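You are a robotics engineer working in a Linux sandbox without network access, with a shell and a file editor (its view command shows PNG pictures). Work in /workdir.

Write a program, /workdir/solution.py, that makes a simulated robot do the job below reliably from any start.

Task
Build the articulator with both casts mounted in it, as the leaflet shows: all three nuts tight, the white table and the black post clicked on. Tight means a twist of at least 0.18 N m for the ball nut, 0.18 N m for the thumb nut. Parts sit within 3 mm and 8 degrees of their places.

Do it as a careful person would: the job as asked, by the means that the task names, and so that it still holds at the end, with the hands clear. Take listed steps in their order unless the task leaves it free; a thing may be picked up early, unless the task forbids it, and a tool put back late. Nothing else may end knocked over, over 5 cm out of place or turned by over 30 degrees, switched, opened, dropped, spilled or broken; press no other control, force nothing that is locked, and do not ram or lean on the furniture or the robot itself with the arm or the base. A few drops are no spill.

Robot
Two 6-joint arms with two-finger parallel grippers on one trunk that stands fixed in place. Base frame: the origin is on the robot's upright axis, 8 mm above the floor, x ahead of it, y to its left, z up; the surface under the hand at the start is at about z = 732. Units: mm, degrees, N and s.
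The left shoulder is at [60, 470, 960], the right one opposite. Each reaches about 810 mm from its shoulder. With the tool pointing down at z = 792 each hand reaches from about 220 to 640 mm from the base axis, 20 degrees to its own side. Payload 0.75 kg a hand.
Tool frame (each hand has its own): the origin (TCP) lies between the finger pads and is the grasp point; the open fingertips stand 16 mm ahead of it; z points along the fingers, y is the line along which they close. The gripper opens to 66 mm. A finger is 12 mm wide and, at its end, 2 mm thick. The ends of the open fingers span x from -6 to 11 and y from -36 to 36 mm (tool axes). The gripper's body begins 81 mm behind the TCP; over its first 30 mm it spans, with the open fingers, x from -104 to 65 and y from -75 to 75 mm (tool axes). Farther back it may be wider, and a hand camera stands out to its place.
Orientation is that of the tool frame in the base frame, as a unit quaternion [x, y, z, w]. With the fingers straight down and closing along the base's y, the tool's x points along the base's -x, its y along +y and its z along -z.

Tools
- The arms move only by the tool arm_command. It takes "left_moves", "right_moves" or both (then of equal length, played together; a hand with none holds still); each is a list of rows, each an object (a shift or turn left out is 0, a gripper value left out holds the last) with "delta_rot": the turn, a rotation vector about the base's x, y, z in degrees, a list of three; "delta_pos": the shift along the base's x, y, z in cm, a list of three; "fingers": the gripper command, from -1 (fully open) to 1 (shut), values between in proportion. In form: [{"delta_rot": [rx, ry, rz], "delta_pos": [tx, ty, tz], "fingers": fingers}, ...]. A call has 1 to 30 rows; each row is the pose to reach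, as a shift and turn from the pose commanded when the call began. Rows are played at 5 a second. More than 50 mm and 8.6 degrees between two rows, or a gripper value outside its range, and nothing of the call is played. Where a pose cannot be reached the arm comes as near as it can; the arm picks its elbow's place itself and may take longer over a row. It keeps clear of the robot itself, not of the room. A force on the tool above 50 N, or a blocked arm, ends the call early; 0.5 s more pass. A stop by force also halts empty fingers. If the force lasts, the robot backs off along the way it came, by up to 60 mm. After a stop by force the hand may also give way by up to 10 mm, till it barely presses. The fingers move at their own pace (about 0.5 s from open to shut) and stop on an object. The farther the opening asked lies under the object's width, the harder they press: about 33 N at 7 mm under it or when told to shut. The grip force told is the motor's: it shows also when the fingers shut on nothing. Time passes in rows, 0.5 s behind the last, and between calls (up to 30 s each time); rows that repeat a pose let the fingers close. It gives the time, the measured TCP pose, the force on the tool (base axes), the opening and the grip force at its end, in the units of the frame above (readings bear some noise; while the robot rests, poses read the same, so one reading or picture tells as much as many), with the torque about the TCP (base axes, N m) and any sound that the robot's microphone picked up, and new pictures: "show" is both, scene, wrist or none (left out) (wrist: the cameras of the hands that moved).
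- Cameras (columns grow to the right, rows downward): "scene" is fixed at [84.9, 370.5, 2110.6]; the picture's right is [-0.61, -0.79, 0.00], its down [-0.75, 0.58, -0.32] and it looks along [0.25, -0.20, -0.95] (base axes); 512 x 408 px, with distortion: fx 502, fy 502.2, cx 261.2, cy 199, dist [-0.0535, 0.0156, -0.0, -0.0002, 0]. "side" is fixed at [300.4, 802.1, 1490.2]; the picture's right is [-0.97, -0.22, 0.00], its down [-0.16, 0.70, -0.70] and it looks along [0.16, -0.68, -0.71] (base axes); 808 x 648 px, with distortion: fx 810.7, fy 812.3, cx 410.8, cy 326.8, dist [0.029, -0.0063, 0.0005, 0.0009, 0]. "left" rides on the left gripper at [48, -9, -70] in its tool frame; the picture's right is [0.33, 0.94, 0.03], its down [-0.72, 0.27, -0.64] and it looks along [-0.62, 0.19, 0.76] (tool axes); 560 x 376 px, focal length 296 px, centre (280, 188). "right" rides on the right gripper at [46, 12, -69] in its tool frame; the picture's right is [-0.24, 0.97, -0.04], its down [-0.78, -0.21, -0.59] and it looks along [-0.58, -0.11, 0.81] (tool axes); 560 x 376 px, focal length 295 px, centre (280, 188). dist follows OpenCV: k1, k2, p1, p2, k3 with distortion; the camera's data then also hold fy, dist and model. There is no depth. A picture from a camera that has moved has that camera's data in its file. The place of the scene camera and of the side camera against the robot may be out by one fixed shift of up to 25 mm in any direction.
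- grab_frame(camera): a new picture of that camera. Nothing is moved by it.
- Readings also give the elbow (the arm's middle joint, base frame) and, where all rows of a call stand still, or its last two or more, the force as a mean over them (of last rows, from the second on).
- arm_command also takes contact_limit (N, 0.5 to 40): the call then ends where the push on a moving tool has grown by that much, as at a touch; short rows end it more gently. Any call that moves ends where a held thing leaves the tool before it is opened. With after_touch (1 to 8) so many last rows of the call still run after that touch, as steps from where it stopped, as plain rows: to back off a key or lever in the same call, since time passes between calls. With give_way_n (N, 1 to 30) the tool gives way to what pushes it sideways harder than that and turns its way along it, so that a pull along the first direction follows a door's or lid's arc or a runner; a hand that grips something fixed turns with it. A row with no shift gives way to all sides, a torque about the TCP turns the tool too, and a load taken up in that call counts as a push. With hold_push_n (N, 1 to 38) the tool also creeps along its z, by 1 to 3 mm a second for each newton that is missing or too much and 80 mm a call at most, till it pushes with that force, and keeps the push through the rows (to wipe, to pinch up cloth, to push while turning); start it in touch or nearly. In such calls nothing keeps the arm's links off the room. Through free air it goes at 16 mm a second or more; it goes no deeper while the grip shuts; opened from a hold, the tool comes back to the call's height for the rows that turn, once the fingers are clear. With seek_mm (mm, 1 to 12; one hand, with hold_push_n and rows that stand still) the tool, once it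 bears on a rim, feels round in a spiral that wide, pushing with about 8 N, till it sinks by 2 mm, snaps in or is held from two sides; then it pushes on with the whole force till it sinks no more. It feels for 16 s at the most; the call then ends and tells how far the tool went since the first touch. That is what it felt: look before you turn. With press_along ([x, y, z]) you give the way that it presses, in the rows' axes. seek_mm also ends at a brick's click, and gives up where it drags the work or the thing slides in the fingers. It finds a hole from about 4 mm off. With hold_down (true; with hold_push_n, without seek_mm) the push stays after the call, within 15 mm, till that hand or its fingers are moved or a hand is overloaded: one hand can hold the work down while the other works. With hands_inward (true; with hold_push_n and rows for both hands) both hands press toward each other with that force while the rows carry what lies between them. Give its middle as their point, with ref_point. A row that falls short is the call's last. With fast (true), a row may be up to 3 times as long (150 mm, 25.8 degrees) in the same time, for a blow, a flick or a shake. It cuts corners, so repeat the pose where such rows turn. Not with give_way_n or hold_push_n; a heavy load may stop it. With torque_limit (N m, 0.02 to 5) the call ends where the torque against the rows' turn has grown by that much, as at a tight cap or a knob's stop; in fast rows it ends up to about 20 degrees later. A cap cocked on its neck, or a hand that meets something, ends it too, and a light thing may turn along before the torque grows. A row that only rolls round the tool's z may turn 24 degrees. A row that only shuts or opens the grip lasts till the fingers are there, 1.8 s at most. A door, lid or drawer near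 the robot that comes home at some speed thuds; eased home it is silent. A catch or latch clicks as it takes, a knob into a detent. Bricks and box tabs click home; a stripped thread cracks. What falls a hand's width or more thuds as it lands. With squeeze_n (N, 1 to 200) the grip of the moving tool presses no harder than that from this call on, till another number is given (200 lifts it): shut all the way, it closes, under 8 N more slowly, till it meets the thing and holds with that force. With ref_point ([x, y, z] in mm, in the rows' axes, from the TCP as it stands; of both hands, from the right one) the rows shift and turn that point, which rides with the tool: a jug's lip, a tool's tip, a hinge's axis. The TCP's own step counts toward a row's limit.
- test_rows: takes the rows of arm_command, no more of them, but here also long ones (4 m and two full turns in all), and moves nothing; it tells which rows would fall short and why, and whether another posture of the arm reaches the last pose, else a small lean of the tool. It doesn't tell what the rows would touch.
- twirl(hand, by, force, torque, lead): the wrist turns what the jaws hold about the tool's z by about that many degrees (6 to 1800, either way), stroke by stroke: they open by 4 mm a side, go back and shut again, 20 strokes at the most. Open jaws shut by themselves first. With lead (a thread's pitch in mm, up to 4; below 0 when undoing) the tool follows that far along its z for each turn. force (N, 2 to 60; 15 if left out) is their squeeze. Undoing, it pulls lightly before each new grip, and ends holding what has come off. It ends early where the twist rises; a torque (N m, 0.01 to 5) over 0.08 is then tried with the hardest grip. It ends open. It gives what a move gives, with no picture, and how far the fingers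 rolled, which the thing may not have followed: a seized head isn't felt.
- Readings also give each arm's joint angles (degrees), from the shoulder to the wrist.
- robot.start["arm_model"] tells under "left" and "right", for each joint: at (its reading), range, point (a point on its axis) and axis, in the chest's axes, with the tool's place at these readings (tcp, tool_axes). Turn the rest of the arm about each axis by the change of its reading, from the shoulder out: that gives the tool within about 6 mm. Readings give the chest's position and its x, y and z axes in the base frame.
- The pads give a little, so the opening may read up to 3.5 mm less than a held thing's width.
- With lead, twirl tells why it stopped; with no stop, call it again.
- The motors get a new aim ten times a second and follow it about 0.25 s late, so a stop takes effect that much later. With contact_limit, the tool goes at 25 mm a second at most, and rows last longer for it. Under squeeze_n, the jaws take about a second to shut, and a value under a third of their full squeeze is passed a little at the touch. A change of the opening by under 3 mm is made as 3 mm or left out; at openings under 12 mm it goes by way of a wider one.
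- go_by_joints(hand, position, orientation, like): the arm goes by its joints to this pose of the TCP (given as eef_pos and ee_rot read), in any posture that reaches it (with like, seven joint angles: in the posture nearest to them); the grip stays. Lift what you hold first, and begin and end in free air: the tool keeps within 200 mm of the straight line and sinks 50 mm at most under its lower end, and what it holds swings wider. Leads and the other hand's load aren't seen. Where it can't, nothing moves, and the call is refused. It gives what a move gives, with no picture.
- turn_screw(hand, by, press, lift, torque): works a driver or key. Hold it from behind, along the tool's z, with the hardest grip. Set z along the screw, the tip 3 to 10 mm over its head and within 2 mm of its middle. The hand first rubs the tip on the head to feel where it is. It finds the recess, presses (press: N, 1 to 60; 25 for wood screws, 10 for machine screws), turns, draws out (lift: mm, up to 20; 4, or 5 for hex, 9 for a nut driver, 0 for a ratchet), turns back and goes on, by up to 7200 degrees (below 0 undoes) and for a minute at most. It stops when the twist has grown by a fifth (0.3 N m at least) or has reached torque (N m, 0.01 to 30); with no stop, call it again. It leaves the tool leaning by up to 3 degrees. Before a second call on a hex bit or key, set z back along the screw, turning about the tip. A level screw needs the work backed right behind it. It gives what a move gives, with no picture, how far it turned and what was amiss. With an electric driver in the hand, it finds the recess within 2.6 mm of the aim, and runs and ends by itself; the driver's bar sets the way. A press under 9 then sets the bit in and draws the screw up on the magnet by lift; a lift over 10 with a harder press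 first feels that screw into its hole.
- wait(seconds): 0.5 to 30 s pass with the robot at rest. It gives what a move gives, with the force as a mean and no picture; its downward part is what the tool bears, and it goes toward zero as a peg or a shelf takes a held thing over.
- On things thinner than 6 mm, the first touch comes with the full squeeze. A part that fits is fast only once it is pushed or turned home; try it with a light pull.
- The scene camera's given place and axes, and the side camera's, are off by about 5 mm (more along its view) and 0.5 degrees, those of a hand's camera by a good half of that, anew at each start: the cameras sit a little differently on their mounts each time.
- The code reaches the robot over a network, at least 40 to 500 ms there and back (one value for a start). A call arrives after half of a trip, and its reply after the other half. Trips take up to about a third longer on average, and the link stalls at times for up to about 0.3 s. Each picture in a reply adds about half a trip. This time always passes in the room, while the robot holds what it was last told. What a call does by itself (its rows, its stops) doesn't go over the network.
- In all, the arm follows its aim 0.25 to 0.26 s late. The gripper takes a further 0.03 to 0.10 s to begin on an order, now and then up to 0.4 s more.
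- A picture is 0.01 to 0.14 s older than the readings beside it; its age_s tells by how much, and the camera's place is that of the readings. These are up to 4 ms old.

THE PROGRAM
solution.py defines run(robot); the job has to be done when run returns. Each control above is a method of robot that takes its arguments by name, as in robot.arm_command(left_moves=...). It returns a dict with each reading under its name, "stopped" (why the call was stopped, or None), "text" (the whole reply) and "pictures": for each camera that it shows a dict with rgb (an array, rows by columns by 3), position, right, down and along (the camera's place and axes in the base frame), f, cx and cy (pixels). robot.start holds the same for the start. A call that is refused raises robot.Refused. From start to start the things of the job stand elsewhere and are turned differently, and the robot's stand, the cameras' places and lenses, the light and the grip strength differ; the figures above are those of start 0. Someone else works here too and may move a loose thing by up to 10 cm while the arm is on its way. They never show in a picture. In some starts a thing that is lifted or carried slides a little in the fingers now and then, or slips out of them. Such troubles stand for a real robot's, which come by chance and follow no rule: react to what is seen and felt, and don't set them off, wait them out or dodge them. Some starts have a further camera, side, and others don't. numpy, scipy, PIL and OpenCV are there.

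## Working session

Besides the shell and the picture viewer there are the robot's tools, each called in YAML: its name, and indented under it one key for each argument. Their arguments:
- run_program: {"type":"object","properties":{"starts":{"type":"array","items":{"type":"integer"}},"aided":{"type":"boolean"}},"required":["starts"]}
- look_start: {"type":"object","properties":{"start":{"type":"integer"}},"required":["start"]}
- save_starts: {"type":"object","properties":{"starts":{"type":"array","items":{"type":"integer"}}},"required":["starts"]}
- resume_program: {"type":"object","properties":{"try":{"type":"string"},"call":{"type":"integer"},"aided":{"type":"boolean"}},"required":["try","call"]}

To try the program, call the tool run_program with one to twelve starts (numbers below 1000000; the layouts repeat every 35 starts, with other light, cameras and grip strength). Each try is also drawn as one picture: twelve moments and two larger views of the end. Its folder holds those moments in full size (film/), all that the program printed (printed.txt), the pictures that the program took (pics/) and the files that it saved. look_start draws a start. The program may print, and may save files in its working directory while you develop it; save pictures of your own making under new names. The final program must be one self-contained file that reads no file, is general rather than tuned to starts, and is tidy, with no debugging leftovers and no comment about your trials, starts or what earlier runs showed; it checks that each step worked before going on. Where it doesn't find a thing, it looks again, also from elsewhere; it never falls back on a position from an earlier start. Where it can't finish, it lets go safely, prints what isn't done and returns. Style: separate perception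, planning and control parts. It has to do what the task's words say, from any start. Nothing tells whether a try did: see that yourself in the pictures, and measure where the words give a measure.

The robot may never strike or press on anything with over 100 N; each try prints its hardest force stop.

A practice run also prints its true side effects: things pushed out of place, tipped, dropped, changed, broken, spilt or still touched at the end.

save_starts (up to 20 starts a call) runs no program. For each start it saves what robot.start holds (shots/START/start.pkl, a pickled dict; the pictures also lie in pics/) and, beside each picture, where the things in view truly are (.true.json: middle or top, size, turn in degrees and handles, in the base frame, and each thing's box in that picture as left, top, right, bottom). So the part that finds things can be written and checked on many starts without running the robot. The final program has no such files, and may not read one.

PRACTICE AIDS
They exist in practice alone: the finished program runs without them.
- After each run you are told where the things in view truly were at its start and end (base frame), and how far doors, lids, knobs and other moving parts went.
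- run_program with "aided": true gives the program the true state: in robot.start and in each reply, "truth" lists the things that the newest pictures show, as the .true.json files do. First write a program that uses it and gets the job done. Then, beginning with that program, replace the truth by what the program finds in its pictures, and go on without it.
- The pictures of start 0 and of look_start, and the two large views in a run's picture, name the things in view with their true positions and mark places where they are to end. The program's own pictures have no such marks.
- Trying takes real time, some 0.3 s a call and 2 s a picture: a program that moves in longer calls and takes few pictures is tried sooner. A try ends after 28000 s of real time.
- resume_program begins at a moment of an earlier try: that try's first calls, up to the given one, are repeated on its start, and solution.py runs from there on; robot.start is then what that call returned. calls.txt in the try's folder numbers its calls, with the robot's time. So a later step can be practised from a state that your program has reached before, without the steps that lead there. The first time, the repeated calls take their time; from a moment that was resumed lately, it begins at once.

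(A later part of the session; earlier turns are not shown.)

```bash
cd /workdir && cat src/5_world.py src/6_find.py
```

```text
def tool_reading(reply, side):
    return pose(Rotation.from_quat(reply[f"{side}_ee_rot"]).as_matrix(), reply[f"{side}_eef_pos"])


def joint_reading(reply, side):
    """The joint angles, which are told to a tenth of a degree only, refined by the tool's told position."""
    joints = np.delete(np.array(reply[f"{side}_joint angles"], float), 2)
    if side == "left":
        joints *= (-1, 1, 1, -1, 1, -1)
    tool, points, axes = chain(side, joints)
    slopes = np.radians(np.cross(axes, tool[:3, 3] - points).T)
    return joints + slopes.T @ np.linalg.solve(slopes @ slopes.T + 10 * np.eye(3), reply[f"{side}_eef_pos"] - tool[:3, 3])


def camera_reading(picture):
    left, _, right = np.linalg.svd(np.array([picture["right"], picture["down"], picture["along"]], float).T)
    return pose(left @ right, picture["position"])


class Part(Link):
    """A thing of the job, with its believed place."""

    def __init__(self, belief, kind):
        super().__init__(belief, None, np.eye(4), np.zeros(6))
        self.kind, self.shape, self.clicked_on = kind, kind.shape, False

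    @property
    def known(self):
        return self.parent.known if isinstance(self.parent, Part) else self.parent is not None

    def lose(self):
        """From now on its place is unknown. It keeps the one where it was last."""
        self.local, self.parent = self.place(), None


@dataclass
class Shot:
    """A hand camera's picture with the posture it was taken in."""

    side: str
    view: View
    joints: np.ndarray
    ways: np.ndarray
    opening: float


class Hand:
    """Where one gripper and its camera truly are."""

    SLOP = spread(0.3, 0.07)

    def __init__(self, belief, side, start):
        self.belief, self.side = belief, side
        self.arm = ArmLink(belief, side)
        self.tool = Link(belief, self.arm, np.eye(4), self.SLOP)
        mount = invert(tool_reading(start, side)) @ camera_reading(start["pictures"][side])
        self.camera = Link(belief, self.tool, mount, spread((2.5, 2.5, 4.0), 0.3))
        self.opening, self.bench_colour = FULL_OPENING, None

    def take_posture(self, joints, ways, opening):
        moved = np.abs((joints - self.arm.joints) / (20, 20, 30, 40, 40, 120)).sum()
        if moved:
            self.belief.fade(self.tool, 0.95 * np.exp(-moved), self.SLOP)
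        self.arm.joints, self.arm.ways, self.opening = joints, ways, opening

    def joints_for(self, tool):
        """The joint readings at which the tool truly has this pose."""
        stand = self.arm.stand.place() @ pose(None, -SHOULDER[self.side])
        return inverse(self.side, invert(stand) @ tool @ invert(self.tool.local)) - self.arm.misreading

    def span(self, tool):
        """The way from the shoulder to the wrist."""
        return tool[:3, 3] - WRIST_TO_TOOL * tool[:3, 2] - self.arm.stand.local[:3, 3]

    def joints_near(self, tool, reach=602.0):
        """Like joints_for, but drawn in to a reach and kept off the joints' stops."""
        x, y, z = self.span(tool)
        inward = max(0.0, 1 - np.sqrt(reach ** 2 - z ** 2) / np.hypot(x, y))
        return np.clip(self.joints_for(shift(-inward * x, -inward * y) @ tool), *JOINT_STOPS)

    def tool_at(self, joints):
        return self.arm.stand.place() @ pose(None, -SHOULDER[self.side]) @ forward(self.side, joints + self.arm.misreading)

    def finger_screens(self):
        return [(shape, invert(self.camera.local) @ shift(y=side * self.opening / 2), 0.7)
                for side, shape in FINGERS.items()]


KIT = (FRAME, RED_PLATE, YELLOW_CAST, WAX, ARM, STAND, PIN, BLACK_PLATE, BLUE_CAST, CROSS_BAR, BALL_NUT, BALL_NUT,
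       TABLE, THUMB_NUT, POST, COLUMN, COLUMN)  # the most striking first


class World:
    """What is known of the bench, the parts and the hands."""

    def __init__(self, start):
        self.belief = Belief()
        self.random = np.random.default_rng(0)
        self.hands = {side: Hand(self.belief, side, start) for side in SHOULDER}
        self.bench = Link(self.belief, None, shift(z=738.0), spread((0, 0, 9.0), 0))
        self.kit = [Part(self.belief, kind) for kind in KIT]

    @property
    def parts(self):
        """The parts whose place is known."""
        return [part for part in self.kit if part.known]

    def part(self, kind):
        return next(part for part in self.kit if part.kind is kind)

    def riders(self, base):
        return [part for part in self.kit if part.parent is base]

    def load(self, side):
        """The part that a hand holds, if any."""
        return next(iter(self.riders(self.hands[side].tool)), None)

    @property
    def scale(self):
        return self.belief.scale

    @property
    def bench_height(self):
        return self.bench.local[2, 3]

    def sized(self, place):
        return place @ np.diag([self.scale] * 3 + [1.0])

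    def recall(self, shot):
        """Puts the hand that took a shot back into that posture, and returns it."""
        hand = self.hands[shot.side]
        hand.take_posture(shot.joints, shot.ways, shot.opening)
        return hand

    def absorb(self, camera, link, fit, centre, radius, blur=0.0009):
        """Corrects the belief by a fit, allowing for edges that show a little off their true place."""
        place, slopes = self.belief.appearance(camera, link)
        if not isinstance(link, Part):
            slopes[:, 0] = 0
        ray = centre - invert(place)[:3, 3]
        blur = blur * np.linalg.norm(ray)
        floor = block_diag(blur ** 2 * (np.eye(3) + np.outer(ray, ray) / radius ** 2), (1.5 * blur / radius) ** 2 * np.eye(3))
        about = adjoint(pose(None, centre))
        damping = np.linalg.inv(np.eye(6) + fit.information @ about @ floor @ about.T)
        self.belief.correct(slopes, damping @ fit.information, damping @ fit.pull)

    def see_fingers(self, shot):
        """Finds the camera's seat on the hand from the fingers in its picture."""
        hand = self.recall(shot)
        both = Shape([Solid(solid.corners + (0, side * shot.opening / 2, 0), outline=solid.outline)
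                      for side, shape in FINGERS.items() for solid in shape.solids])
        place, slopes = self.belief.relation(hand.camera, hand.tool)
        fit = fit_shape(shot.view, both, place, self.belief.doubt(slopes), 1.0, [], self.random)
        if fit and fit.quality > 0.55:
            self.absorb(hand.camera, hand.tool, fit, np.zeros(3), shot.opening / 2)
        return fit

    def screens(self, hand, part):
        back = invert(hand.camera.place())
        middle = carry(back @ part.place(), part.shape.centre)
        screens = hand.finger_screens()
        for other in self.parts:
            place = back @ self.sized(other.place())
            aside = np.linalg.norm(np.cross(carry(place, other.shape.centre), unit(middle)))
            if other is not part and aside < other.shape.radius + part.shape.radius:
                screens.append((other.shape, place, -0.3))
        return screens

    def match(self, shot, part, slack=spread(0.3, 0.3)):
        """Fits a part to a shot near its believed place, without changing the belief."""
        hand = self.recall(shot)
        place, slopes = self.belief.appearance(hand.camera, part)
        middle = carry(place, part.shape.centre)
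        if middle[2] < 30 or not shot.view.contains(shot.view.project(middle), -part.shape.radius * 250 / middle[2]):
            return None
        covariance = self.belief.doubt(slopes) + np.diag(slack ** 2)
        return fit_shape(shot.view, part.shape, place, covariance, self.scale, self.screens(hand, part), self.random)

    def likeness(self, shot, part, place):
        """How much more of a part's colours there is inside its outline than around it."""
        hand, view = self.hands[shot.side], shot.view
        inside = view.silhouette(part.kind.patch, self.sized(place))
        around = cv2.dilate(inside, np.ones((9, 9))) - cv2.dilate(inside, np.ones((3, 3)))
        shown = sum(view.silhouette(*screen[:2]) for screen in self.screens(hand, part) if screen[0] is not STAND.shape) == 0
        tint = view.tint(part.kind.tints, hand.bench_colour)
        within, without = (tint[(mask > 0) & shown].sum() / max(mask[shown].sum(), 0.3 * mask.sum(), 1) for mask in (inside, around))
        return within - without

    def see(self, shot, part, least_share=0.3, least_likeness=None):
        """Corrects the belief by what a shot shows of a part.

        Returns the evidence that the part is there: negative if it is missing, 0 if it cannot show."""
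        fit = self.match(shot, part)
        if fit is None or fit.share < least_share:
            return 0.0
        evidence = fit.quality - 0.42
        if least_likeness is not None and part.kind is not PIN:
            likeness = self.likeness(shot, part, fit.place) - least_likeness
            evidence = min(evidence, likeness) if min(evidence, likeness) < 0 else evidence + 0.3 * likeness
        if evidence > 0:
            radius = self.scale * np.ptp(part.shape.corners[:, 0]) / 2
            self.absorb(self.hands[shot.side].camera, part, fit, self.scale * part.shape.centre, radius,
                        0.004 if part.kind is STAND else 0.0009)
        return fit.share * evidence

    def leeway(self, part):
        """How far a part may have moved unnoticed, along and about the axes of a place in it."""
        centre = self.scale * part.shape.centre
        if part.parent is self.bench:
            return spread((5.0, 5.0, 0), (0, 0, 6.0)), pose(part.local[:3, :3].T, centre)
        if isinstance(part.parent, Part):
            return spread(2.5, 4.0), pose(None, centre)
        return spread((2.5, 0.3, 2.5), (3.0, 6.0, 2.0)), invert(part.local) @ pose(None, FINGERTIP)

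    def watch(self, shot, part):
        """Like see, but it also follows a part that was pushed a little, or that slid or swung in the fingers."""
        least = (0.3, 0.1) if part.parent is self.bench and part.kind is not FRAME else (0.1, None)
        swings = (15, -15, 30, -30, 45, -45, 60, -60) if part.parent is self.recall(shot).tool and part.shape.radius > 25 else ()
        before, best, pads = self.belief.snapshot(), None, pose(None, FINGERTIP - 4 * UP)
        for share, swing in [(0.0, 0), (0.3, 0), (1.0, 0)] + [(1.0, swing) for swing in swings]:
            if swing and best[0] > 0.14:
                break
            part.local = pads @ pose(rot_y(swing)) @ invert(pads) @ part.local
            deviations, about = self.leeway(part)
            self.belief.loosen(part, share * deviations, about)
            evidence = self.see(shot, part, *least)
            if not best or evidence > (1 + 0.2 * share) * max(best[0], 0) + (0.05 if swing else 0.015):
                best = evidence, self.belief.snapshot()
            self.belief.restore(before)
        self.belief.restore(best[1])
        return best[0]


WORK_AREA = np.array([[170.0, -600.0], [790.0, 570.0]])
RACK_HEIGHT = 15.5  # the wax, the cross bar and the upper arm come on racks


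def level_grid(area, step):
    return np.stack(np.meshgrid(*[np.arange(*ends, step) for ends in area.T], [0.0], indexing="ij"), axis=-1)[:, :, 0]


def resting(shape, rotation, spot, scale):
    """The place of a shape that is turned so and rests with its middle over a spot."""
    turned = scale * shape.corners @ rotation.T
    return pose(rotation, spot - (*(scale * rotation @ shape.centre)[:2], turned[:, 2].min() * (rotation[2, 2] < 0.99)))


class Finder:
    """Finds parts whose place is not known: colours propose places, and edges confirm one of them."""

    def __init__(self, world):
        self.world = world

    def open_pixels(self, shot):
        """Where in a shot neither a finger nor a known part shows."""
        world, hand = self.world, self.world.recall(shot)
        back = invert(hand.camera.place())
        mask = cv2.dilate(sum(shot.view.silhouette(*screen[:2]) for screen in hand.finger_screens()), np.ones((9, 9)))
        for part in world.parts:
            if part.kind is not STAND:
                mask |= shot.view.silhouette(part.shape, back @ world.sized(part.place()))
        return np.float32(cv2.dilate(mask, np.ones((5, 5))) == 0)

    def tint_map(self, shots, tints, points):
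        """Whether points (bench axes) show these tints in the shots: from -0.5 to 0.5, and 0 where unseen."""
        votes, weights = 0.0, 0.3
        for shot in shots:
            hand = self.world.recall(shot)
            seen = cv2.transform(np.float32(points), (invert(hand.camera.place()) @ self.world.bench.place())[:3])
            pixels = shot.view.project(seen)
            tint, shown = cv2.split(shot.view.read(cv2.merge([shot.view.tint(tints, hand.bench_colour),
                                                              self.open_pixels(shot)]), pixels))
            shown = shown * shot.view.contains(pixels) * (seen[..., 2] > 20) / (0.5 + (seen[..., 2] / 500) ** 2)
            votes, weights = votes + shown * (tint - 0.5), weights + shown
        return np.float32(votes / weights)

    def learn_bench_colour(self, shots):
        for side, hand in self.world.hands.items():
            points = carry(self.world.bench.place(), level_grid(np.array([[300, -500], [600, 500]]), 10.0))
            samples = []
            for shot in (shot for shot in shots if shot.side == side):
                pixels = shot.view.project(carry(invert(self.world.recall(shot).camera.place()), points))
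                shown = shot.view.contains(pixels) & (shot.view.read(self.open_pixels(shot), pixels) > 0.9)
                samples.append(shot.view.read(shot.view.image, pixels)[shown])
            hand.bench_colour = np.median(colour_of(np.vstack(samples)), axis=0)

    def support(self, points):
        """The height of the stand's plate at the points that lie over it, else 0."""
        stand = self.world.part(STAND)
        if not stand.parent:
            return np.zeros(points.shape[:-1])
        corner = stand.shape.solids[0].corners.max(0)
        return corner[2] * np.all(np.abs(carry(invert(stand.local), points)[..., :2]) < corner[:2], axis=-1)

    def propose(self, kind, shots, area, posture, height):
        """The likeliest places (bench axes) for a part in this posture, in groups that differ by yaw alone."""
        scale, step = self.world.scale, np.clip(kind.patch.radius / 12, 1.5, 4.0)
        rest = self.world.sized(resting(kind.shape, posture, np.zeros(3), scale))
        solids = [carry(rest, solid.corners) for solid in kind.patch.solids]
        widest = max(solids, key=lambda corners: np.ptp(corners[:, 0]) * np.ptp(corners[:, 1]))
        spots = level_grid(area, step)
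        spots[..., 2] = self.support(spots) if height is None else height
        tints = self.tint_map(shots, kind.tints, spots + UP * (widest[:, 2].max() - 0.3 * np.ptp(widest[:, 2])))
        half = int(scale * kind.patch.radius / step) + 5
        yaws = np.arange(0, max(kind.period, 1) if abs(posture[2, 2]) > 0.99 else 360, 10 if kind.shape.radius > 60 else 15)
        scores = []
        for yaw in yaws:
            inside = np.zeros((2 * half + 1,) * 2, np.float32)
            for corners in solids:
                outline = np.int32(8 * ((corners @ rot_z(yaw).T)[:, 1::-1] / step + half))
                cv2.fillConvexPoly(inside, cv2.convexHull(outline), 1, shift=3)
            around = cv2.dilate(inside, cv2.getStructuringElement(cv2.MORPH_ELLIPSE, (7, 7))) - inside
            scores.append(cv2.filter2D(tints, -1, inside / inside.sum() - around / around.sum(), borderType=cv2.BORDER_CONSTANT))
        best, groups = np.max(scores, axis=0), []
        while len(groups) < 4 and best.max() > 0.12:
            cell = np.unravel_index(best.argmax(), best.shape)
            groups.append([resting(kind.shape, rot_z(yaw) @ posture, spots[cell], scale)
                           for yaw, score in zip(yaws, scores) if score[cell] > best[cell] - 0.1])
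            best[(np.linalg.norm(spots - spots[cell], axis=-1) < 0.4 * kind.shape.radius) | (best < 0.5 * best[cell])] = 0
        return groups

    def choose(self, part, places, shots, loose, enough=0.25):
        """Believes the part to be at that one of the places where the shots show it best, if they show it at all."""
        world, belief = self.world, self.world.belief
        before, riders = belief.snapshot(), [rider for rider in world.riders(part) if rider.kind.period]
        best = enough, before
        for place in places:
            level = pose(place[:3, :3].T, world.scale * part.shape.centre * (1, 1, place[2, 2] < 0.99))
            size = 1.5 + part.shape.radius / 40
            belief.restart(part, world.bench, place, spread((size, size, 0.05 + loose[0]), (loose[1], loose[1], 5.0)), level)
            evidence = sum(world.see(shot, part, 0.15 if riders else 0.4, 0.15) + sum(world.see(shot, rider) for rider in riders)
                           for shot in sorted(shots, key=lambda shot: -self.outlook(shot, part)))
            if evidence > best[0]:
                best = evidence, belief.snapshot()
            belief.restore(before)
        belief.restore(best[1])
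        return best[0] * (best[1] is not before)

    def outlook(self, shot, part):
        """The share of a part's corners that lie in a shot, clear of the fingers."""
        hand = self.world.hands[shot.side]
        corners = carry(invert(forward(shot.side, shot.joints + hand.arm.errors[:6]) @ hand.camera.local) @ part.place(),
                        part.shape.corners[::4])
        return np.mean(shot.view.contains(shot.view.project(corners), 10) & ~hidden(corners, hand.finger_screens()))

    def find(self, part, shots, area=WORK_AREA, postures=(np.eye(3),), heights=(None,)):
        part.lose()
        batches = [shots] if self.world.parts else [[shot] for shot in shots]
        places = [place for batch, posture, height in product(batches, postures, heights)
                  for group in self.propose(part.kind, batch, area, posture, height)[:4 if len(batches) == 1 else 1]
                  for place in group]
        return self.choose(part, places, shots, (0, 0) if not any(heights) else (3.0, 3.0) if part.kind is ARM else (2.0, 0.5))

    def find_frame(self, shots, area):
        """Looks for the frame, also by way of the uppermost part on it that is not round."""
        frame = self.world.part(FRAME)
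        frame.lose()
        places = sum(self.propose(FRAME, shots, area, np.eye(3), 0.0), [])
        riders = sorted((rider for rider in self.world.riders(frame) if rider.kind.period), key=lambda rider: rider.local[2, 3])
        for top in riders[-1:]:
            back = invert(pose(rot_z(heading(top.local[:3, 0])), top.local[:3, 3]))
            tops = sum(self.propose(top.kind, shots, area, np.eye(3), top.local[2, 3])[:2], [])
            places += [place @ twin @ back for place in tops for twin in twins(top.kind)]
        return self.choose(frame, places, shots, (0, 0))

    def find_again(self, part, shots, area):
        """Looks for a part that has been moved or has fallen."""
        if part.kind is FRAME:
            return self.find_frame(shots, area)
        heights = (None, RACK_HEIGHT) if part.kind in (WAX, CROSS_BAR, ARM) else (None,)
        postures = [np.eye(3), rot_y(90)] if part.kind is POST else [np.eye(3)]
        return self.find(part, shots, area, postures, heights)

    def find_kit(self, shots):
        """Looks for all parts that are not found yet, as they lie at the start."""
        world = self.world
        for part in world.kit:
            if part.parent:
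                continue
            if part.kind is PIN:
                stand = world.part(STAND)
                if stand.parent:
                    self.choose(part, [stand.local @ shift(*stand.shape.solids[1].centre[:2], 8.4)], shots, (1.0, 1.0), -1.0)
            else:
                self.find(part, shots, postures=[rot_y(90 * (part.kind is POST))],
                          heights=[RACK_HEIGHT if part.kind in (WAX, CROSS_BAR, ARM) else None])


def disc(radius):
    return cv2.getStructuringElement(cv2.MORPH_ELLIPSE, (2 * radius + 1,) * 2)


class BenchMap:
    """Where the bench is bare, and what stands on it or near it besides the parts."""

    STEP = 2.5
    ROBOT = [block(212, 900, 700, 855, -25), *[drum(95, 855, 1010, x, y, 12) for x, y, _ in SHOULDER.values()]]

    def __init__(self, finder, shots):
        self.world = finder.world
        self.spots = level_grid(WORK_AREA, self.STEP)
        bare = np.uint8(finder.tint_map(shots, ("bench", "shade"), self.spots) > 0.02)
        racks = np.uint8(finder.tint_map(shots, ("teal",), self.spots + 10 * UP) > 0.02)
        paper = finder.tint_map(shots, ("white", "steel", "floor"), self.spots)
        perched = [part for part in self.world.parts if part.kind in (WAX, CROSS_BAR, ARM)]
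        standing = self.footprints({part: part.place() for part in self.world.parts if part not in perched})
        covered = self.footprints({part: part.place() for part in perched})
        racks = cv2.morphologyEx(racks & ~cv2.dilate(standing, disc(3)), cv2.MORPH_OPEN, disc(1))
        racks = cv2.morphologyEx(racks | covered, cv2.MORPH_CLOSE, disc(3))
        known = cv2.dilate(standing | racks, disc(4))
        leaflets = self.find_leaflet(bare | known, np.where(known, -0.5, paper))
        self.solids = self.ROBOT + leaflets
        self.bare = cv2.morphologyEx(bare | cv2.dilate(standing, disc(2)), cv2.MORPH_CLOSE, disc(4)) & ~racks
        tall = (1 - cv2.morphologyEx(self.bare | racks, cv2.MORPH_CLOSE, disc(6))) * (self.spots[..., 0] > 520)
        for leaflet in leaflets:
            tall &= ~cv2.dilate(self.draw([leaflet.corners]), disc(4))
        tall = np.minimum(15 * tall + 2 * self.STEP * cv2.distanceTransform(tall, cv2.DIST_L2, 3), 160)
        self.heights = np.maximum(np.float32(RACK_HEIGHT * racks), tall)
        self.broad_heights = cv2.dilate(self.heights, disc(7))

    def find_leaflet(self, bare, paper):
        """The wedge under the leaflet, which leans back from a long straight edge of paper on the bench."""
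        foot = self.spots[2:-2][(paper[4:] > 0.05) & (bare[:-4] > 0)]
        foot = foot[(np.abs(foot[:, 0] - 620) < 140) & (np.abs(foot[:, 1]) < 380)]
        bins = np.arange(300.0, 900.0, 2.0)
        votes = [(counts.max(), yaw, bins[counts.argmax()] + 1) for yaw in np.arange(-30, 30, 0.5)
                 for counts in [np.convolve(np.histogram(foot @ rot_z(yaw)[:, 0], bins)[0], np.ones(3), "same")]]
        count, yaw, distance = max(votes)
        if count < 40:
            return []
        points = self.spots @ rot_z(yaw)
        strip = np.abs(points[..., 0] - distance - 9) < 6
        order = np.argsort(points[strip][:, 1])
        along, total = points[strip][order, 1], np.cumsum(1 - 2.0 * bare[strip][order] * (paper[strip][order] < 0.05))
        middle = np.searchsorted(along, np.median([y for x, y, _ in foot @ rot_z(yaw) if abs(x - distance) < 4]))
        ends = along[total[:middle + 1].argmin()], along[middle + total[middle:].argmax()]
        corners = [(distance + back, y, z) for y in ends for back, z in ((0, 0), (150, 0), (150, 275))]
        return [Solid(carry(self.world.bench.place() @ pose(rot_z(yaw)), np.array(corners)))]

    def cells(self, points):
        return (points[..., 1::-1] - WORK_AREA[0, ::-1]) / self.STEP

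    def read(self, layer, points):
        column, row = np.moveaxis(np.clip(np.rint(self.cells(points)), 0, np.array(layer.shape[::-1]) - 1).astype(int), -1, 0)
        return layer[row, column]

    def draw(self, bodies):
        mask = np.zeros(self.spots.shape[:2], np.uint8)
        for corners in bodies:
            cv2.fillConvexPoly(mask, cv2.convexHull(np.int32(8 * self.cells(corners))), 1, shift=3)
        return mask

    def footprints(self, layout):
        return self.draw(carry(self.world.sized(place), solid.corners)
                         for part, place in layout.items() for solid in part.shape.solids)

    def room(self, layout):
        """For each spot, how far the bare bench reaches around it."""
        free = cv2.copyMakeBorder((self.bare & ~self.footprints(layout))[1:-1, 1:-1], 1, 1, 1, 1, cv2.BORDER_CONSTANT)
        return self.STEP * cv2.distanceTransform(free, cv2.DIST_L2, 5)
```

```bash
cd /workdir && cat src/7_plan.py
```

```text
# ======================================================================================
# Planning
# ======================================================================================

@dataclass
class Step:
    """A line of the leaflet: a part goes to its seat, which it meets `entry` mm before it is down."""

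    kind: Kind
    seat: tuple  # in the frame's axes
    entry: float
    fastening: str = ""
    guide: Kind = FRAME  # the part that it has to be lined up with


STEPS = (Step(COLUMN, (-53.4, 54.4, 15.3), 85.0), Step(COLUMN, (53.4, 54.4, 15.3), 85.0),
         Step(CROSS_BAR, (0.0, 54.4, 80.3), 19.0),
         Step(BALL_NUT, (-53.4, 54.4, 90.8), 8.0, "screw"), Step(BALL_NUT, (53.4, 54.4, 90.8), 8.0, "screw"),
         Step(BLACK_PLATE, (0.0, 0.0, 14.5), 6.0), Step(TABLE, (0.0, -54.6, 14.5), 7.0, "click"),
         Step(YELLOW_CAST, (0.0, 0.0, 24.5), 6.0), Step(WAX, (0.0, 0.0, 56.8), 5.0), Step(BLUE_CAST, (0.0, 0.0, 63.8), 5.0),
         Step(RED_PLATE, (0.0, 0.0, 99.4), 7.0, guide=BLUE_CAST), Step(ARM, (0.0, 0.0, 109.2), 20.0, guide=RED_PLATE),
         Step(THUMB_NUT, (0.0, 0.0, 119.0), 9.0, "screw", ARM), Step(POST, (0.0, 54.4, 122.0), 9.0, "click", ARM),
         Step(PIN, (0.0, -54.4, 28.3), 94.5, guide=ARM))


@dataclass
class Hold:
    """How an upright part is taken."""

    lines: list  # along which the fingers can close, the best first: the width, x, y and the tool's yaw
    tips: float  # how far up its sides the fingertips are
    top: float  # where the sides end
    tilts: tuple = (0,)
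    squeeze: float = 200.0
    lift: float = 30.0  # straight up, to get it clear
    pace: float = 1.0  # a heavy part is carried slowly


def all_round(width):
    return [(width, 0, 0, yaw) for yaw in range(0, 180, 15)]


def arch_lines(width):
    return [(width, 0, 0.5, 0), (width + 11.5, 11.5, 0.5, -32), (width + 11.5, -11.5, 0.5, 32)]


SLANTS = (0, -5, 5, -10, 10, -14, 14, -18, 18, -24, 24, -30, 30, -36, 36)
HOLDS = {FRAME: Hold([(59.8, 0, 0, yaw) for yaw in (90, 70, 110)] + [(41.8, 0, -33, 90)], 3.0, 13.3, pace=0.27),
         COLUMN: Hold(all_round(19.4), 45.0, 65.0),
         CROSS_BAR: Hold([(21.4, x, 0, 0) for x in (0, -19, 19, -30, 30)], 1.5, 9.6, SLANTS),
         BALL_NUT: Hold(all_round(25.0), 2.0, 9.3),
         BLACK_PLATE: Hold(all_round(52.0), 2.0, 9.6),
         TABLE: Hold(all_round(29.0), 3.0, 12.5),
         YELLOW_CAST: Hold(arch_lines(47.8), 12.0, 22.3, SLANTS[:9]),
         WAX: Hold(arch_lines(46.0), 1.0, 8.6, SLANTS[:7], squeeze=12.0),
         BLUE_CAST: Hold(arch_lines(47.4), 19.0, 36.0, SLANTS[:9]),
         RED_PLATE: Hold(all_round(52.0), 2.0, 9.2),
         ARM: Hold([(27.0, 0, y, 90) for y in (22, 5, -12)] + [(25.4, x, 54.4, 0) for x in (-27, 27)], 1.5, 9.6, SLANTS[:9],
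                   pace=0.6),
         THUMB_NUT: Hold(all_round(25.0), 5.0, 14.4),
         POST: Hold(all_round(13.2), 14.0, 26.6),
         PIN: Hold(all_round(14.0), 98.0, 109.0, lift=55.0)}
LEANS = (0, -8, 8, -15, 15, -22, 22, -30, 30, 38, 45, 49)
NUT_PAD = np.array([2.2, 0.0, 17.0])  # the point of the fingertips that lies on the axis of a nut

JOINT_RANGE = np.array([[-110, -45, 27, -125, 18, -168], [110, 68, 168, 125, 123, 168]])
JOINT_EASE = np.array([[-90, -30, 45, -70, 35, -150], [90, 60, 150, 70, 110, 150]])
OTHER = {"left": "right", "right": "left"}
RELAY_COST = 12.0  # of putting a part down on the way and taking it anew


def strain(joints):
    """A cost that grows toward the joints' stops, the stretched elbow and the straight wrist."""
    beyond = np.maximum(*[(joints - ease) / (limit - ease) for ease, limit in zip(JOINT_EASE, JOINT_RANGE)]).clip(0)
    return np.where(beyond < 1, 3 * beyond ** 2, np.inf).sum(axis=-1)


@cache
def gripper_balls(opening):
    """Balls that fill the fingers, the gripper's body, its two cameras and the wrist: x, y, z and radius."""
    balls = [(0, y, -103, 27) for y in range(-57, 58, 19)] + [(0, 0, z, 45) for z in (-135, -165, -200)]
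    balls += [(47, y, -78, 20) for y in (-10, 10)] + [(35, 0, -102, 27), (-45, 0, -114, 27), (-82, 0, -108, 32)]
    for z in (16, 14, 11, 7, 2, -4, -11, -19, -28, -37, -46, -57, -68, -78):
        back, front, inner, outer = (np.interp(-z, (-17, 16, 45, 80), edge) for edge in
                                     ((-1.8, -12, -21, -26), (8.2, 14, 25, 14), (0.1, 3.2, 6, 8), (1.7, 16, 31, 25)))
        radius = min((outer - inner) / 2, 6.0)
        balls += [(x, side * (opening / 2 + y), z, radius) for x in np.linspace(back + radius, front - radius, 4)
                  for y in {inner + radius, outer - radius} for side in (-1, 1)]
    return np.array(balls, float)


def upright(place):
    return place[2, 2] > 0.8


@dataclass
class Grasp:
    tool: np.ndarray  # in the part's axes
    width: float
    cost: float

    @property
    def opening(self):
        return min(round(self.width) + 15, FULL_OPENING)


@cache
def upright_grasps(kind, scale):
    """The ways to take an upright part, leaning about the line that the fingers close along or tilting across it."""
    hold, result = HOLDS[kind], []
    for (width, *spot, yaw), flip, lean, tilt in product(hold.lines, (0, 180), LEANS, hold.tilts):
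        rotation, slant = pointing_down(yaw + flip, lean) @ rot_x(tilt), abs(np.sin(np.radians(tilt)))
        tips = hold.tips + 5 * abs(rotation[2, 0]) + np.clip(hold.top - 3 - hold.tips - slant * width / 2, 0, 20 * slant)
        depth = max(0.0, min(6.0, (hold.top - tips) / 2))
        tip = scale * np.array([*spot, tips]) - depth * rotation[:, 2] * (1, 1, 0) / rotation[2, 2]
        grasp = Grasp(pose(rotation, tip - rotation @ FINGERTIP), scale * width,
                      (lean / 26) ** 2 + (tilt / 8) ** 2 + np.abs(np.subtract((width, *spot), hold.lines[0][:3])) @ (0.6, 0.05, 0.05))
        body = gripper_balls(grasp.opening)
        body = body[body[:, 2] < -30]
        if min((solid.distance(carry(grasp.tool, body[:, :3])) - body[:, 3]).min() for solid in kind.shape.solids) > 3:
            result.append(grasp)
    return result


@dataclass
class Leg:
    """One hand takes a part and puts it at a place, turned there to one of its twins."""

    cost: float = np.inf
    side: str = None
    grasp: Grasp = None
    place: np.ndarray = None
    twin: np.ndarray = None


class Obstacles:
    """What a hand has to keep clear of, with the parts at given places."""

    def __init__(self, bench, layout, solids=()):
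        self.bench, self.solids, self.known = bench, [*bench.solids, *solids], {}
        self.bodies = [(part.shape, invert(bench.world.sized(place))) for part, place in layout.items()]

    def gaps(self, points, radii, far):
        """How far balls stay from each of the obstacles that are near them."""
        heights = np.where(radii > 8, self.bench.read(self.bench.broad_heights, points), self.bench.read(self.bench.heights, points))
        gaps = [(points[:, 2] - radii - heights - self.bench.world.bench_height).min()]
        gaps += [(solid.distance(points) - radii).min() for solid in self.solids]
        for shape, back in self.bodies:
            local = carry(back, points)
            near = np.all((local > shape.bounds[0] - far - radii[:, None]) & (local < shape.bounds[1] + far + radii[:, None]), axis=1)
            if near.any():
                gaps.append(min((solid.distance(local[near]) - radii[near]).min() for solid in shape.solids))
        return np.array(gaps)

    def crowding(self, tool, opening, way_out=UP):
        """A cost that grows as a hand nears something at a pose or on its way out of it."""
        key = np.rint(tool * (100, 100, 100, 1)).astype(int).tobytes(), opening
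            balls = gripper_balls(opening)
            points, large = carry(tool, balls[:, :3]), balls[:, 3] > 8
            gaps = self.gaps(np.vstack([points + 3 * UP, points[large] + 30 * way_out]),
                             np.append(balls[:, 3], balls[large, 3]), 12)
            self.known[key] = np.inf if gaps.min() < -9 else np.sum((5 - gaps).clip(0) ** 2 / 3 + (12 - gaps).clip(0) / 16)


class Planner:
    """Chooses grasps, relays, the place to build at and the ways through the air."""

    def __init__(self, world, bench):
        self.world, self.bench = world, bench
        self.whim = 0.0  # how much chance has a say in the choice of a grasp, so that a failed one is not repeated

    def layout(self, without=None):
        return {part: part.place() for part in self.world.parts if part is not without}

    # ---- Grasps ----

    def grasps(self, kind, place):
        """The ways to take a part that lies at a place."""
        if not upright(place):
            return self.odd_grasps(kind, place)
        return upright_grasps(kind, round(self.world.scale, 2))

    def odd_grasps(self, kind, place):
        """The ways to take a part that lies on its side or on its head: across its main body."""
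        body = max(kind.shape.solids, key=lambda solid: solid.hull.volume)
        corners = self.world.scale * body.corners @ place[:3, :3].T
        above = self.world.scale * (body.centre - kind.shape.corners) @ place[2, :3]
        along = heading(place[:3, 2] if abs(place[2, 2]) < 0.8 else place[:3, 0])
        result = []
        for turn in range(0, 360, 15 if abs(place[2, 2]) > 0.8 and not kind.period else 90):
            width = np.ptp(corners @ rot_z(along + turn)[:, 1])
            for lean, tilt in product(LEANS, SLANTS[:11] if width < FULL_OPENING - 6 else ()):
                rotation = place[:3, :3].T @ pointing_down(along + turn, lean) @ rot_x(tilt)
                depth = np.clip((above.max() - 1.5 - 5 * abs(np.sin(np.radians(lean)))) / np.cos(np.radians(lean)), 2.5, 5.0)
                tool = pose(rotation, self.world.scale * body.centre - rotation @ (FINGERTIP - depth * UP))
                result.append(Grasp(tool, width, (lean / 45) ** 2 + (tilt / 7) ** 2))
        return result

    def leg(self, part, start, place, obstacles, sides=SHOULDER, step=None):
        """The best way to take a part from one place to another in one go."""
        grasps = self.grasps(part.kind, start)
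        if step and (step.fastening == "screw" or step.kind is POST):
            grasps = [grasp for grasp in grasps if grasp.tool[2, 2] < -0.999]
        tools, turns = np.array([grasp.tool for grasp in grasps]).reshape(-1, 4, 4), twins(part.kind)
        own = np.array([grasp.cost for grasp in grasps]) * (5 if part.kind is PIN else 2 if step else 1)
        own += self.whim * self.world.random.uniform(size=len(own)) ** 0.3
        picks, puts, best = start @ tools, (place @ turns)[:, None] @ tools, Leg()
        for side in sides:
            hand = self.world.hands[side]
            costs = own + strain(hand.joints_for(picks)) + np.where(puts[..., 2, 2] < -0.64, 0, np.inf)
            some = np.nonzero(costs < np.inf)
            costs[some] += np.maximum(*[strain(hand.joints_for(shift(z=rise) @ puts[some]))
                                        for rise in (0, step.entry + 10 if step else 10)])
            for turn, index in zip(*np.unravel_index(np.argsort(costs, axis=None), costs.shape)):
                cost, grasp = costs[turn, index], grasps[index]
                if cost >= best.cost - 1.5:
                    break
                cost += obstacles.crowding(picks[index], grasp.opening)
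                if cost < best.cost:
                    cost += obstacles.crowding(puts[turn, index], round(grasp.width) + 6)
                if cost < best.cost:
                    best = Leg(cost, side, grasp, place, turns[turn])
        return best

    def relay_spots(self, part, layout):
        """Bare spots of the bench that lie well for both hands or for one."""
        spots, room = self.bench.spots, self.bench.room(layout) - np.hypot(*part.shape.corners[:, :2].T).max()
        reaches = [np.abs(np.linalg.norm(spots[..., :2] - shoulder[:2], axis=-1) - 470) for shoulder in SHOULDER.values()]
        costs, result = np.where(room > 10, 1.5 * (65 - room).clip(0), np.inf), []
        for reach in [np.maximum(*reaches)] * 4 + [reach + 0.2 * np.maximum(*reaches) for reach in reaches] * 2:
            cell = np.unravel_index(np.argmin(costs + reach), costs.shape)
            if costs[cell] < np.inf:
                result.append(spots[cell] + self.world.bench_height * UP)
                costs[np.linalg.norm(spots - spots[cell], axis=-1) < 55] = np.inf
        return result

    def way(self, part, start, seat, obstacles, sides, step, spots, relays=2):
        """The first leg of the best way to a seat with so many relays at most, and that way's whole cost."""
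        first = self.leg(part, start, seat, obstacles, sides, step) if upright(start) or part.kind is PIN else Leg()
        least, stops = first.cost, []
        if relays and start[2, 2] > -0.8 and part.kind is not PIN:
            stops += [rot_z(yaw) for yaw in range(0, part.kind.period or 1, 30)]
        if relays > 1 and not upright(start):
            stops += [rot_z(yaw) @ rot_x(-90) for yaw in range(0, 360, 45)]
        for rotation, spot in product(stops, spots):
            if least < RELAY_COST * (1 if upright(rotation) else 2) + 4:
                break
            leg = self.leg(part, start, resting(part.shape, rotation, spot, self.world.scale), obstacles)
            if leg.cost + RELAY_COST < least:
                rest = self.way(part, leg.place, seat, obstacles, sides, step, [spot], 0 if upright(rotation) else 1)[1]
                if leg.cost + RELAY_COST + rest < least:
                    first, least = leg, leg.cost + RELAY_COST + rest
        return first, least

    def next_leg(self, part, seat, sides=SHOULDER, step=None):
        layout = self.layout(part)
        return self.way(part, part.place(), seat, Obstacles(self.bench, layout), sides, step, self.relay_spots(part, layout))

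    def fits(self, side, place):
        """Whether a hand can put what it holds at a place."""
        part, hand = self.world.load(side), self.world.hands[side]
        tool = place @ invert(part.local)
        reached = np.abs(hand.joints_near(tool) - hand.joints_for(tool)).max() < 0.1
        return reached and Obstacles(self.bench, self.layout(part)).crowding(tool, round(hand.opening) + 3) < 35

    def way_out(self, part):
        """How far a part in a hand has to go straight up to be clear of whatever it may be stuck on or in."""
        over_frame = invert(self.world.part(FRAME).place()) @ part.place()
        return max([20.0] + [step.seat[2] + step.entry + 12 - over_frame[2, 3] for step in STEPS
                             if step.kind is part.kind and np.linalg.norm(over_frame[:2, 3] - step.seat[:2]) < 12])

    def put_away(self, side):
        """A place on the bare bench where a hand can stand what it holds, or else lay it."""
        part, hand = self.world.load(side), self.world.hands[side]
        layout, rotation = self.layout(part), part.place()[:3, :3]
        lying = Rotation.align_vectors([rotation[:, 2] * (1, 1, 0) + 1e-6], [rotation[:, 2]])[0].as_matrix() @ rotation
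        obstacles, best = Obstacles(self.bench, layout), (np.inf, None)
        postures = ((np.inf if part.kind is PIN else 0, np.eye(3)), (100, lying), (200, rotation))
        for (drawback, posture), spot, yaw in product(postures, self.relay_spots(part, layout), range(0, 360, 30)):
            place = resting(part.shape, rot_z(yaw) @ posture, spot, self.world.scale)
            tool = place @ invert(part.local)
            cost = strain(hand.joints_for(tool)) + drawback
            if cost < best[0] and tool[2, 2] < -0.55:
                best = min(best, (cost + obstacles.crowding(tool, round(hand.opening) + 9), place), key=lambda way: way[0])
        return best[1]

    # ---- Pressing ----

    def poke(self, sides, point, obstacles, lean_cost):
        """The cost, hand and tool pose with which shut fingertips press best on a point."""
        yaws, leans = np.array(list(product(range(0, 360, 15), (0, -8, 8, -16, 16, -24, 24, -32, 32)))).T
        tools = np.array([pose(rotation, point + 5 * abs(rotation[2, 0]) * UP - rotation @ FINGERTIP)
                          for rotation in map(pointing_down, yaws, leans)])
        best = np.inf, None, None
        for side in sides:
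            costs = lean_cost * (leans / 16) ** 2 + strain(self.world.hands[side].joints_for(tools))
            for index in np.argsort(costs):
                if costs[index] >= best[0] - 1.0:
                    break
                cost = costs[index] + obstacles.crowding(tools[index], 0, -tools[index, :3, 2])
                best = min(best, (cost, side, tools[index]), key=lambda way: way[0])
        return best

    def sweep(self, side, seat):
        """The room that a hand and its forearm take up while they turn a nut."""
        x, y, z = seat[:3, 3]
        joints = chain(side, inverse(side, pose(pointing_down(0), (x, y, z + 25))))[1]
        forearm = Solid(*[ring(60, joint[2] + rise, *joint[:2], 8) for joint in joints[2:4] for rise in (-55, 55)])
        return [forearm, drum(95, z + 65, z + 170, x, y, 12), drum(122, z + 100, z + 190, x, y, 12)]

    def brace(self, side, frame, seat, layout):
        """How the other hand holds the frame down while this one turns a nut."""
        point = carry(self.world.sized(frame), np.array([0.0, -36.0, 13.3]))
        return self.poke([OTHER[side]], point, Obstacles(self.bench, layout, self.sweep(side, seat)), 0.3)

    def screwing_sides(self, step, frame, layout):
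        """The hands that can turn a step's nut, each with its cost."""
        seat, costs = self.seat(step, frame), {}
        for side, hand in self.world.hands.items():
            outward = pointing_down(heading(seat[:3, 3] - SHOULDER[side]))
            cost = 4 * strain(hand.joints_for(pose(outward, seat[:3, 3] + 45 * UP)))
            if cost < np.inf and step.kind is BALL_NUT:
                cost += self.brace(side, frame, seat, layout)[0]
            if cost < 20:
                costs[side] = cost
        return {side: cost for side, cost in costs.items() if cost < min(costs.values()) + 5}

    # ---- The place to build at ----

    def seat(self, step, frame):
        return frame @ shift(*self.world.scale * np.array(step.seat))

    def building_cost(self, frame, steps, limit, rough):
        """What the steps would cost with the frame at a place, counted only up to a limit.

        A rough count takes every relay to be easy."""
        base = self.world.part(FRAME)
        layout = {part: frame @ part.local if part.parent is base else part.place() for part in self.world.parts}
        layout[base], total = frame, 0.0
        loose = [part for part in layout if part.parent is self.world.bench]
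        for step in steps:
            seat = self.seat(step, frame)
            sides = self.screwing_sides(step, frame, layout) if step.fastening == "screw" else dict.fromkeys(SHOULDER, 0)
            part = next(part for part in loose if part.kind is step.kind)
            start, obstacles = layout.pop(part), Obstacles(self.bench, layout)
            cost = self.leg(part, start, seat, obstacles, sides, step).cost if upright(start) else np.inf
            if cost > RELAY_COST + 4 and rough:
                cost = min(cost, RELAY_COST + 4 + self.leg(part, shift(z=60) @ seat, seat, obstacles, sides, step).cost)
            elif cost > RELAY_COST + 4:
                cost = min(200, self.way(part, start, seat, obstacles, sides, step, self.relay_spots(part, layout))[1])
            total += cost + min(sides.values(), default=np.inf)
            if total >= limit:
                return np.inf
            loose.remove(part)
            layout[part] = seat
        return total

    def site(self, steps):
        """Where the frame should stand for the steps that are left, or None if it stands well."""
        frame = self.world.part(FRAME)
        layout = self.layout(frame)
        room, spots = self.bench.room(layout), self.bench.spots[::4, ::4].reshape(-1, 3) + self.world.bench_height * UP
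        spots = spots[(spots[:, 0] < 560) & (np.abs(spots[:, 1]) < 330) & (self.bench.read(room, spots) > 35)]
        nuts = np.array([step.seat for step in STEPS if step.fastening == "screw"])
        options = []
        for yaw in range(0, 360, 15):
            margin = self.bench.read(room, spots[:, None] + self.world.scale * frame.shape.points[::12] @ rot_z(yaw).T).min(axis=1)
            reaches = np.array([np.linalg.norm((spots[:, None] + nuts @ rot_z(yaw).T - shoulder)[..., :2], axis=-1)
                                for shoulder in SHOULDER.values()])
            costs = 3 * (reaches.min(axis=0).max(axis=1) - 525).clip(0) + reaches[..., -1].max(axis=0).clip(545)
            costs += np.where(margin > 8, 1.5 * (35 - margin).clip(0), np.inf)
            for _ in range(3):
                options.append((costs.min(), pose(rot_z(yaw), spots[costs.argmin()])))
                costs[np.linalg.norm(spots - spots[costs.argmin()], axis=1) < 50] = np.inf
        obstacles = Obstacles(self.bench, layout)
        ranked = [(self.building_cost(frame.place(), steps, np.inf, True), 0.0, None)]
        for guess, place in sorted(options, key=lambda option: option[0]):
            limit = min(option[0] for option in ranked) + 25
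            if guess == np.inf or len(ranked) > 24 and limit < np.inf:
                break
            moving = RELAY_COST + min(self.leg(frame, frame.place(), place, obstacles).cost,
                                      2 * RELAY_COST + self.leg(frame, place, place, obstacles).cost)
            ranked.append((moving + (self.building_cost(place, steps, limit - moving, True) if moving < limit else 0), moving, place))
        best, least = None, np.inf
        for rough, moving, place in sorted(ranked, key=lambda option: option[0])[:8]:
            if rough < least - 12:
                cost = moving + self.building_cost(frame.place() if place is None else place, steps, least - moving, False)
                if cost < least:
                    best, least = place, cost
        return best

    # ---- Ways through the air ----

    def flight(self, side, start, goal, solids=()):
        """The postures that take a hand up, across above all that is in the way, and down."""
        hand, load, balls = self.world.hands[side], self.world.load(side), gripper_balls(FULL_OPENING)
        if load:
            corners = carry(self.world.sized(load.local), load.shape.points[::max(1, len(load.shape.points) // 80)])
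            balls = np.vstack([balls, np.column_stack([corners, np.full(len(corners), 4.0)])])
        obstacles = Obstacles(self.bench, self.layout(load), solids)

        def lifted(tool, share, cruise, reach):
            rise = max(0.0, self.world.bench_height + cruise - (carry(tool, balls[:, :3])[:, 2] - balls[:, 3]).min())
            reach += np.clip(np.linalg.norm(hand.span(tool)) - reach, 0, 602 - reach) * (1 - share ** 2)
            return hand.joints_near(shift(z=share * rise) @ tool, reach)

        best = -np.inf, None
        for cruise, reach in ((85, 590), (125, 585), (160, 575), (195, 565), (230, 540), (270, 520)):
            up, down = ([lifted(tool, share, cruise, reach) for share in (0.3, 0.65, 1.0)] for tool in (start, goal))
            count = int(np.abs((down[-1] - up[-1]) / (4.5, 6, 8, 8, 8, 8)).max()) + 2
            across = [lifted(hand.tool_at(joints), 1.0, cruise, reach) for joints in np.linspace(up[-1], down[-1], count)]
            gap = min(obstacles.gaps(carry(hand.tool_at(joints), balls[:, :3]), balls[:, 3], 25).min() for joints in across)
            if gap > best[0]:
                best = gap, [*up, *across[1:-1], *down[::-1], hand.joints_near(goal)]
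            if gap > 22:
                break
        path = best[1]
        return [joints for joints, after in zip(path, path[1:]) if np.abs(after - joints).max() > 0.3] + path[-1:]

    def viewpoints(self, target, distances):
        """Three hands and tool poses whose cameras see the bench around a point from different sides."""
        obstacles, options, chosen = Obstacles(self.bench, self.layout()), [], []
        free = [side for side in SHOULDER if not self.world.load(side)]
        for side, yaw, lean, distance in product(free, range(0, 360, 30), (-30, -15, 0, 15), distances):
            hand, rotation = self.world.hands[side], pointing_down(yaw, lean)
            eye = hand.camera.local[:3, 3]
            sight = rotation @ unit(FINGERTIP + (20, 0, 0) - eye)
            tool = pose(rotation, target - distance * sight - rotation @ eye)
            cost = strain(hand.joints_for(tool)) + ((lean + 12) / 25) ** 2 + distance / 60
            if cost < np.inf and obstacles.crowding(shift(z=-25) @ tool, FULL_OPENING) < 1:
                options.append((cost, side, tool))
        while options and len(chosen) < 3:
            _, side, tool = min(options, key=lambda option: option[0])
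            chosen.append((side, tool))
            options = [(cost + 2 * (other != side) + 6 * max(0, view[:3, 0] @ tool[:3, 0]), other, view)
                       for cost, other, view in options]
        return sorted(chosen, key=lambda choice: choice[0])
```

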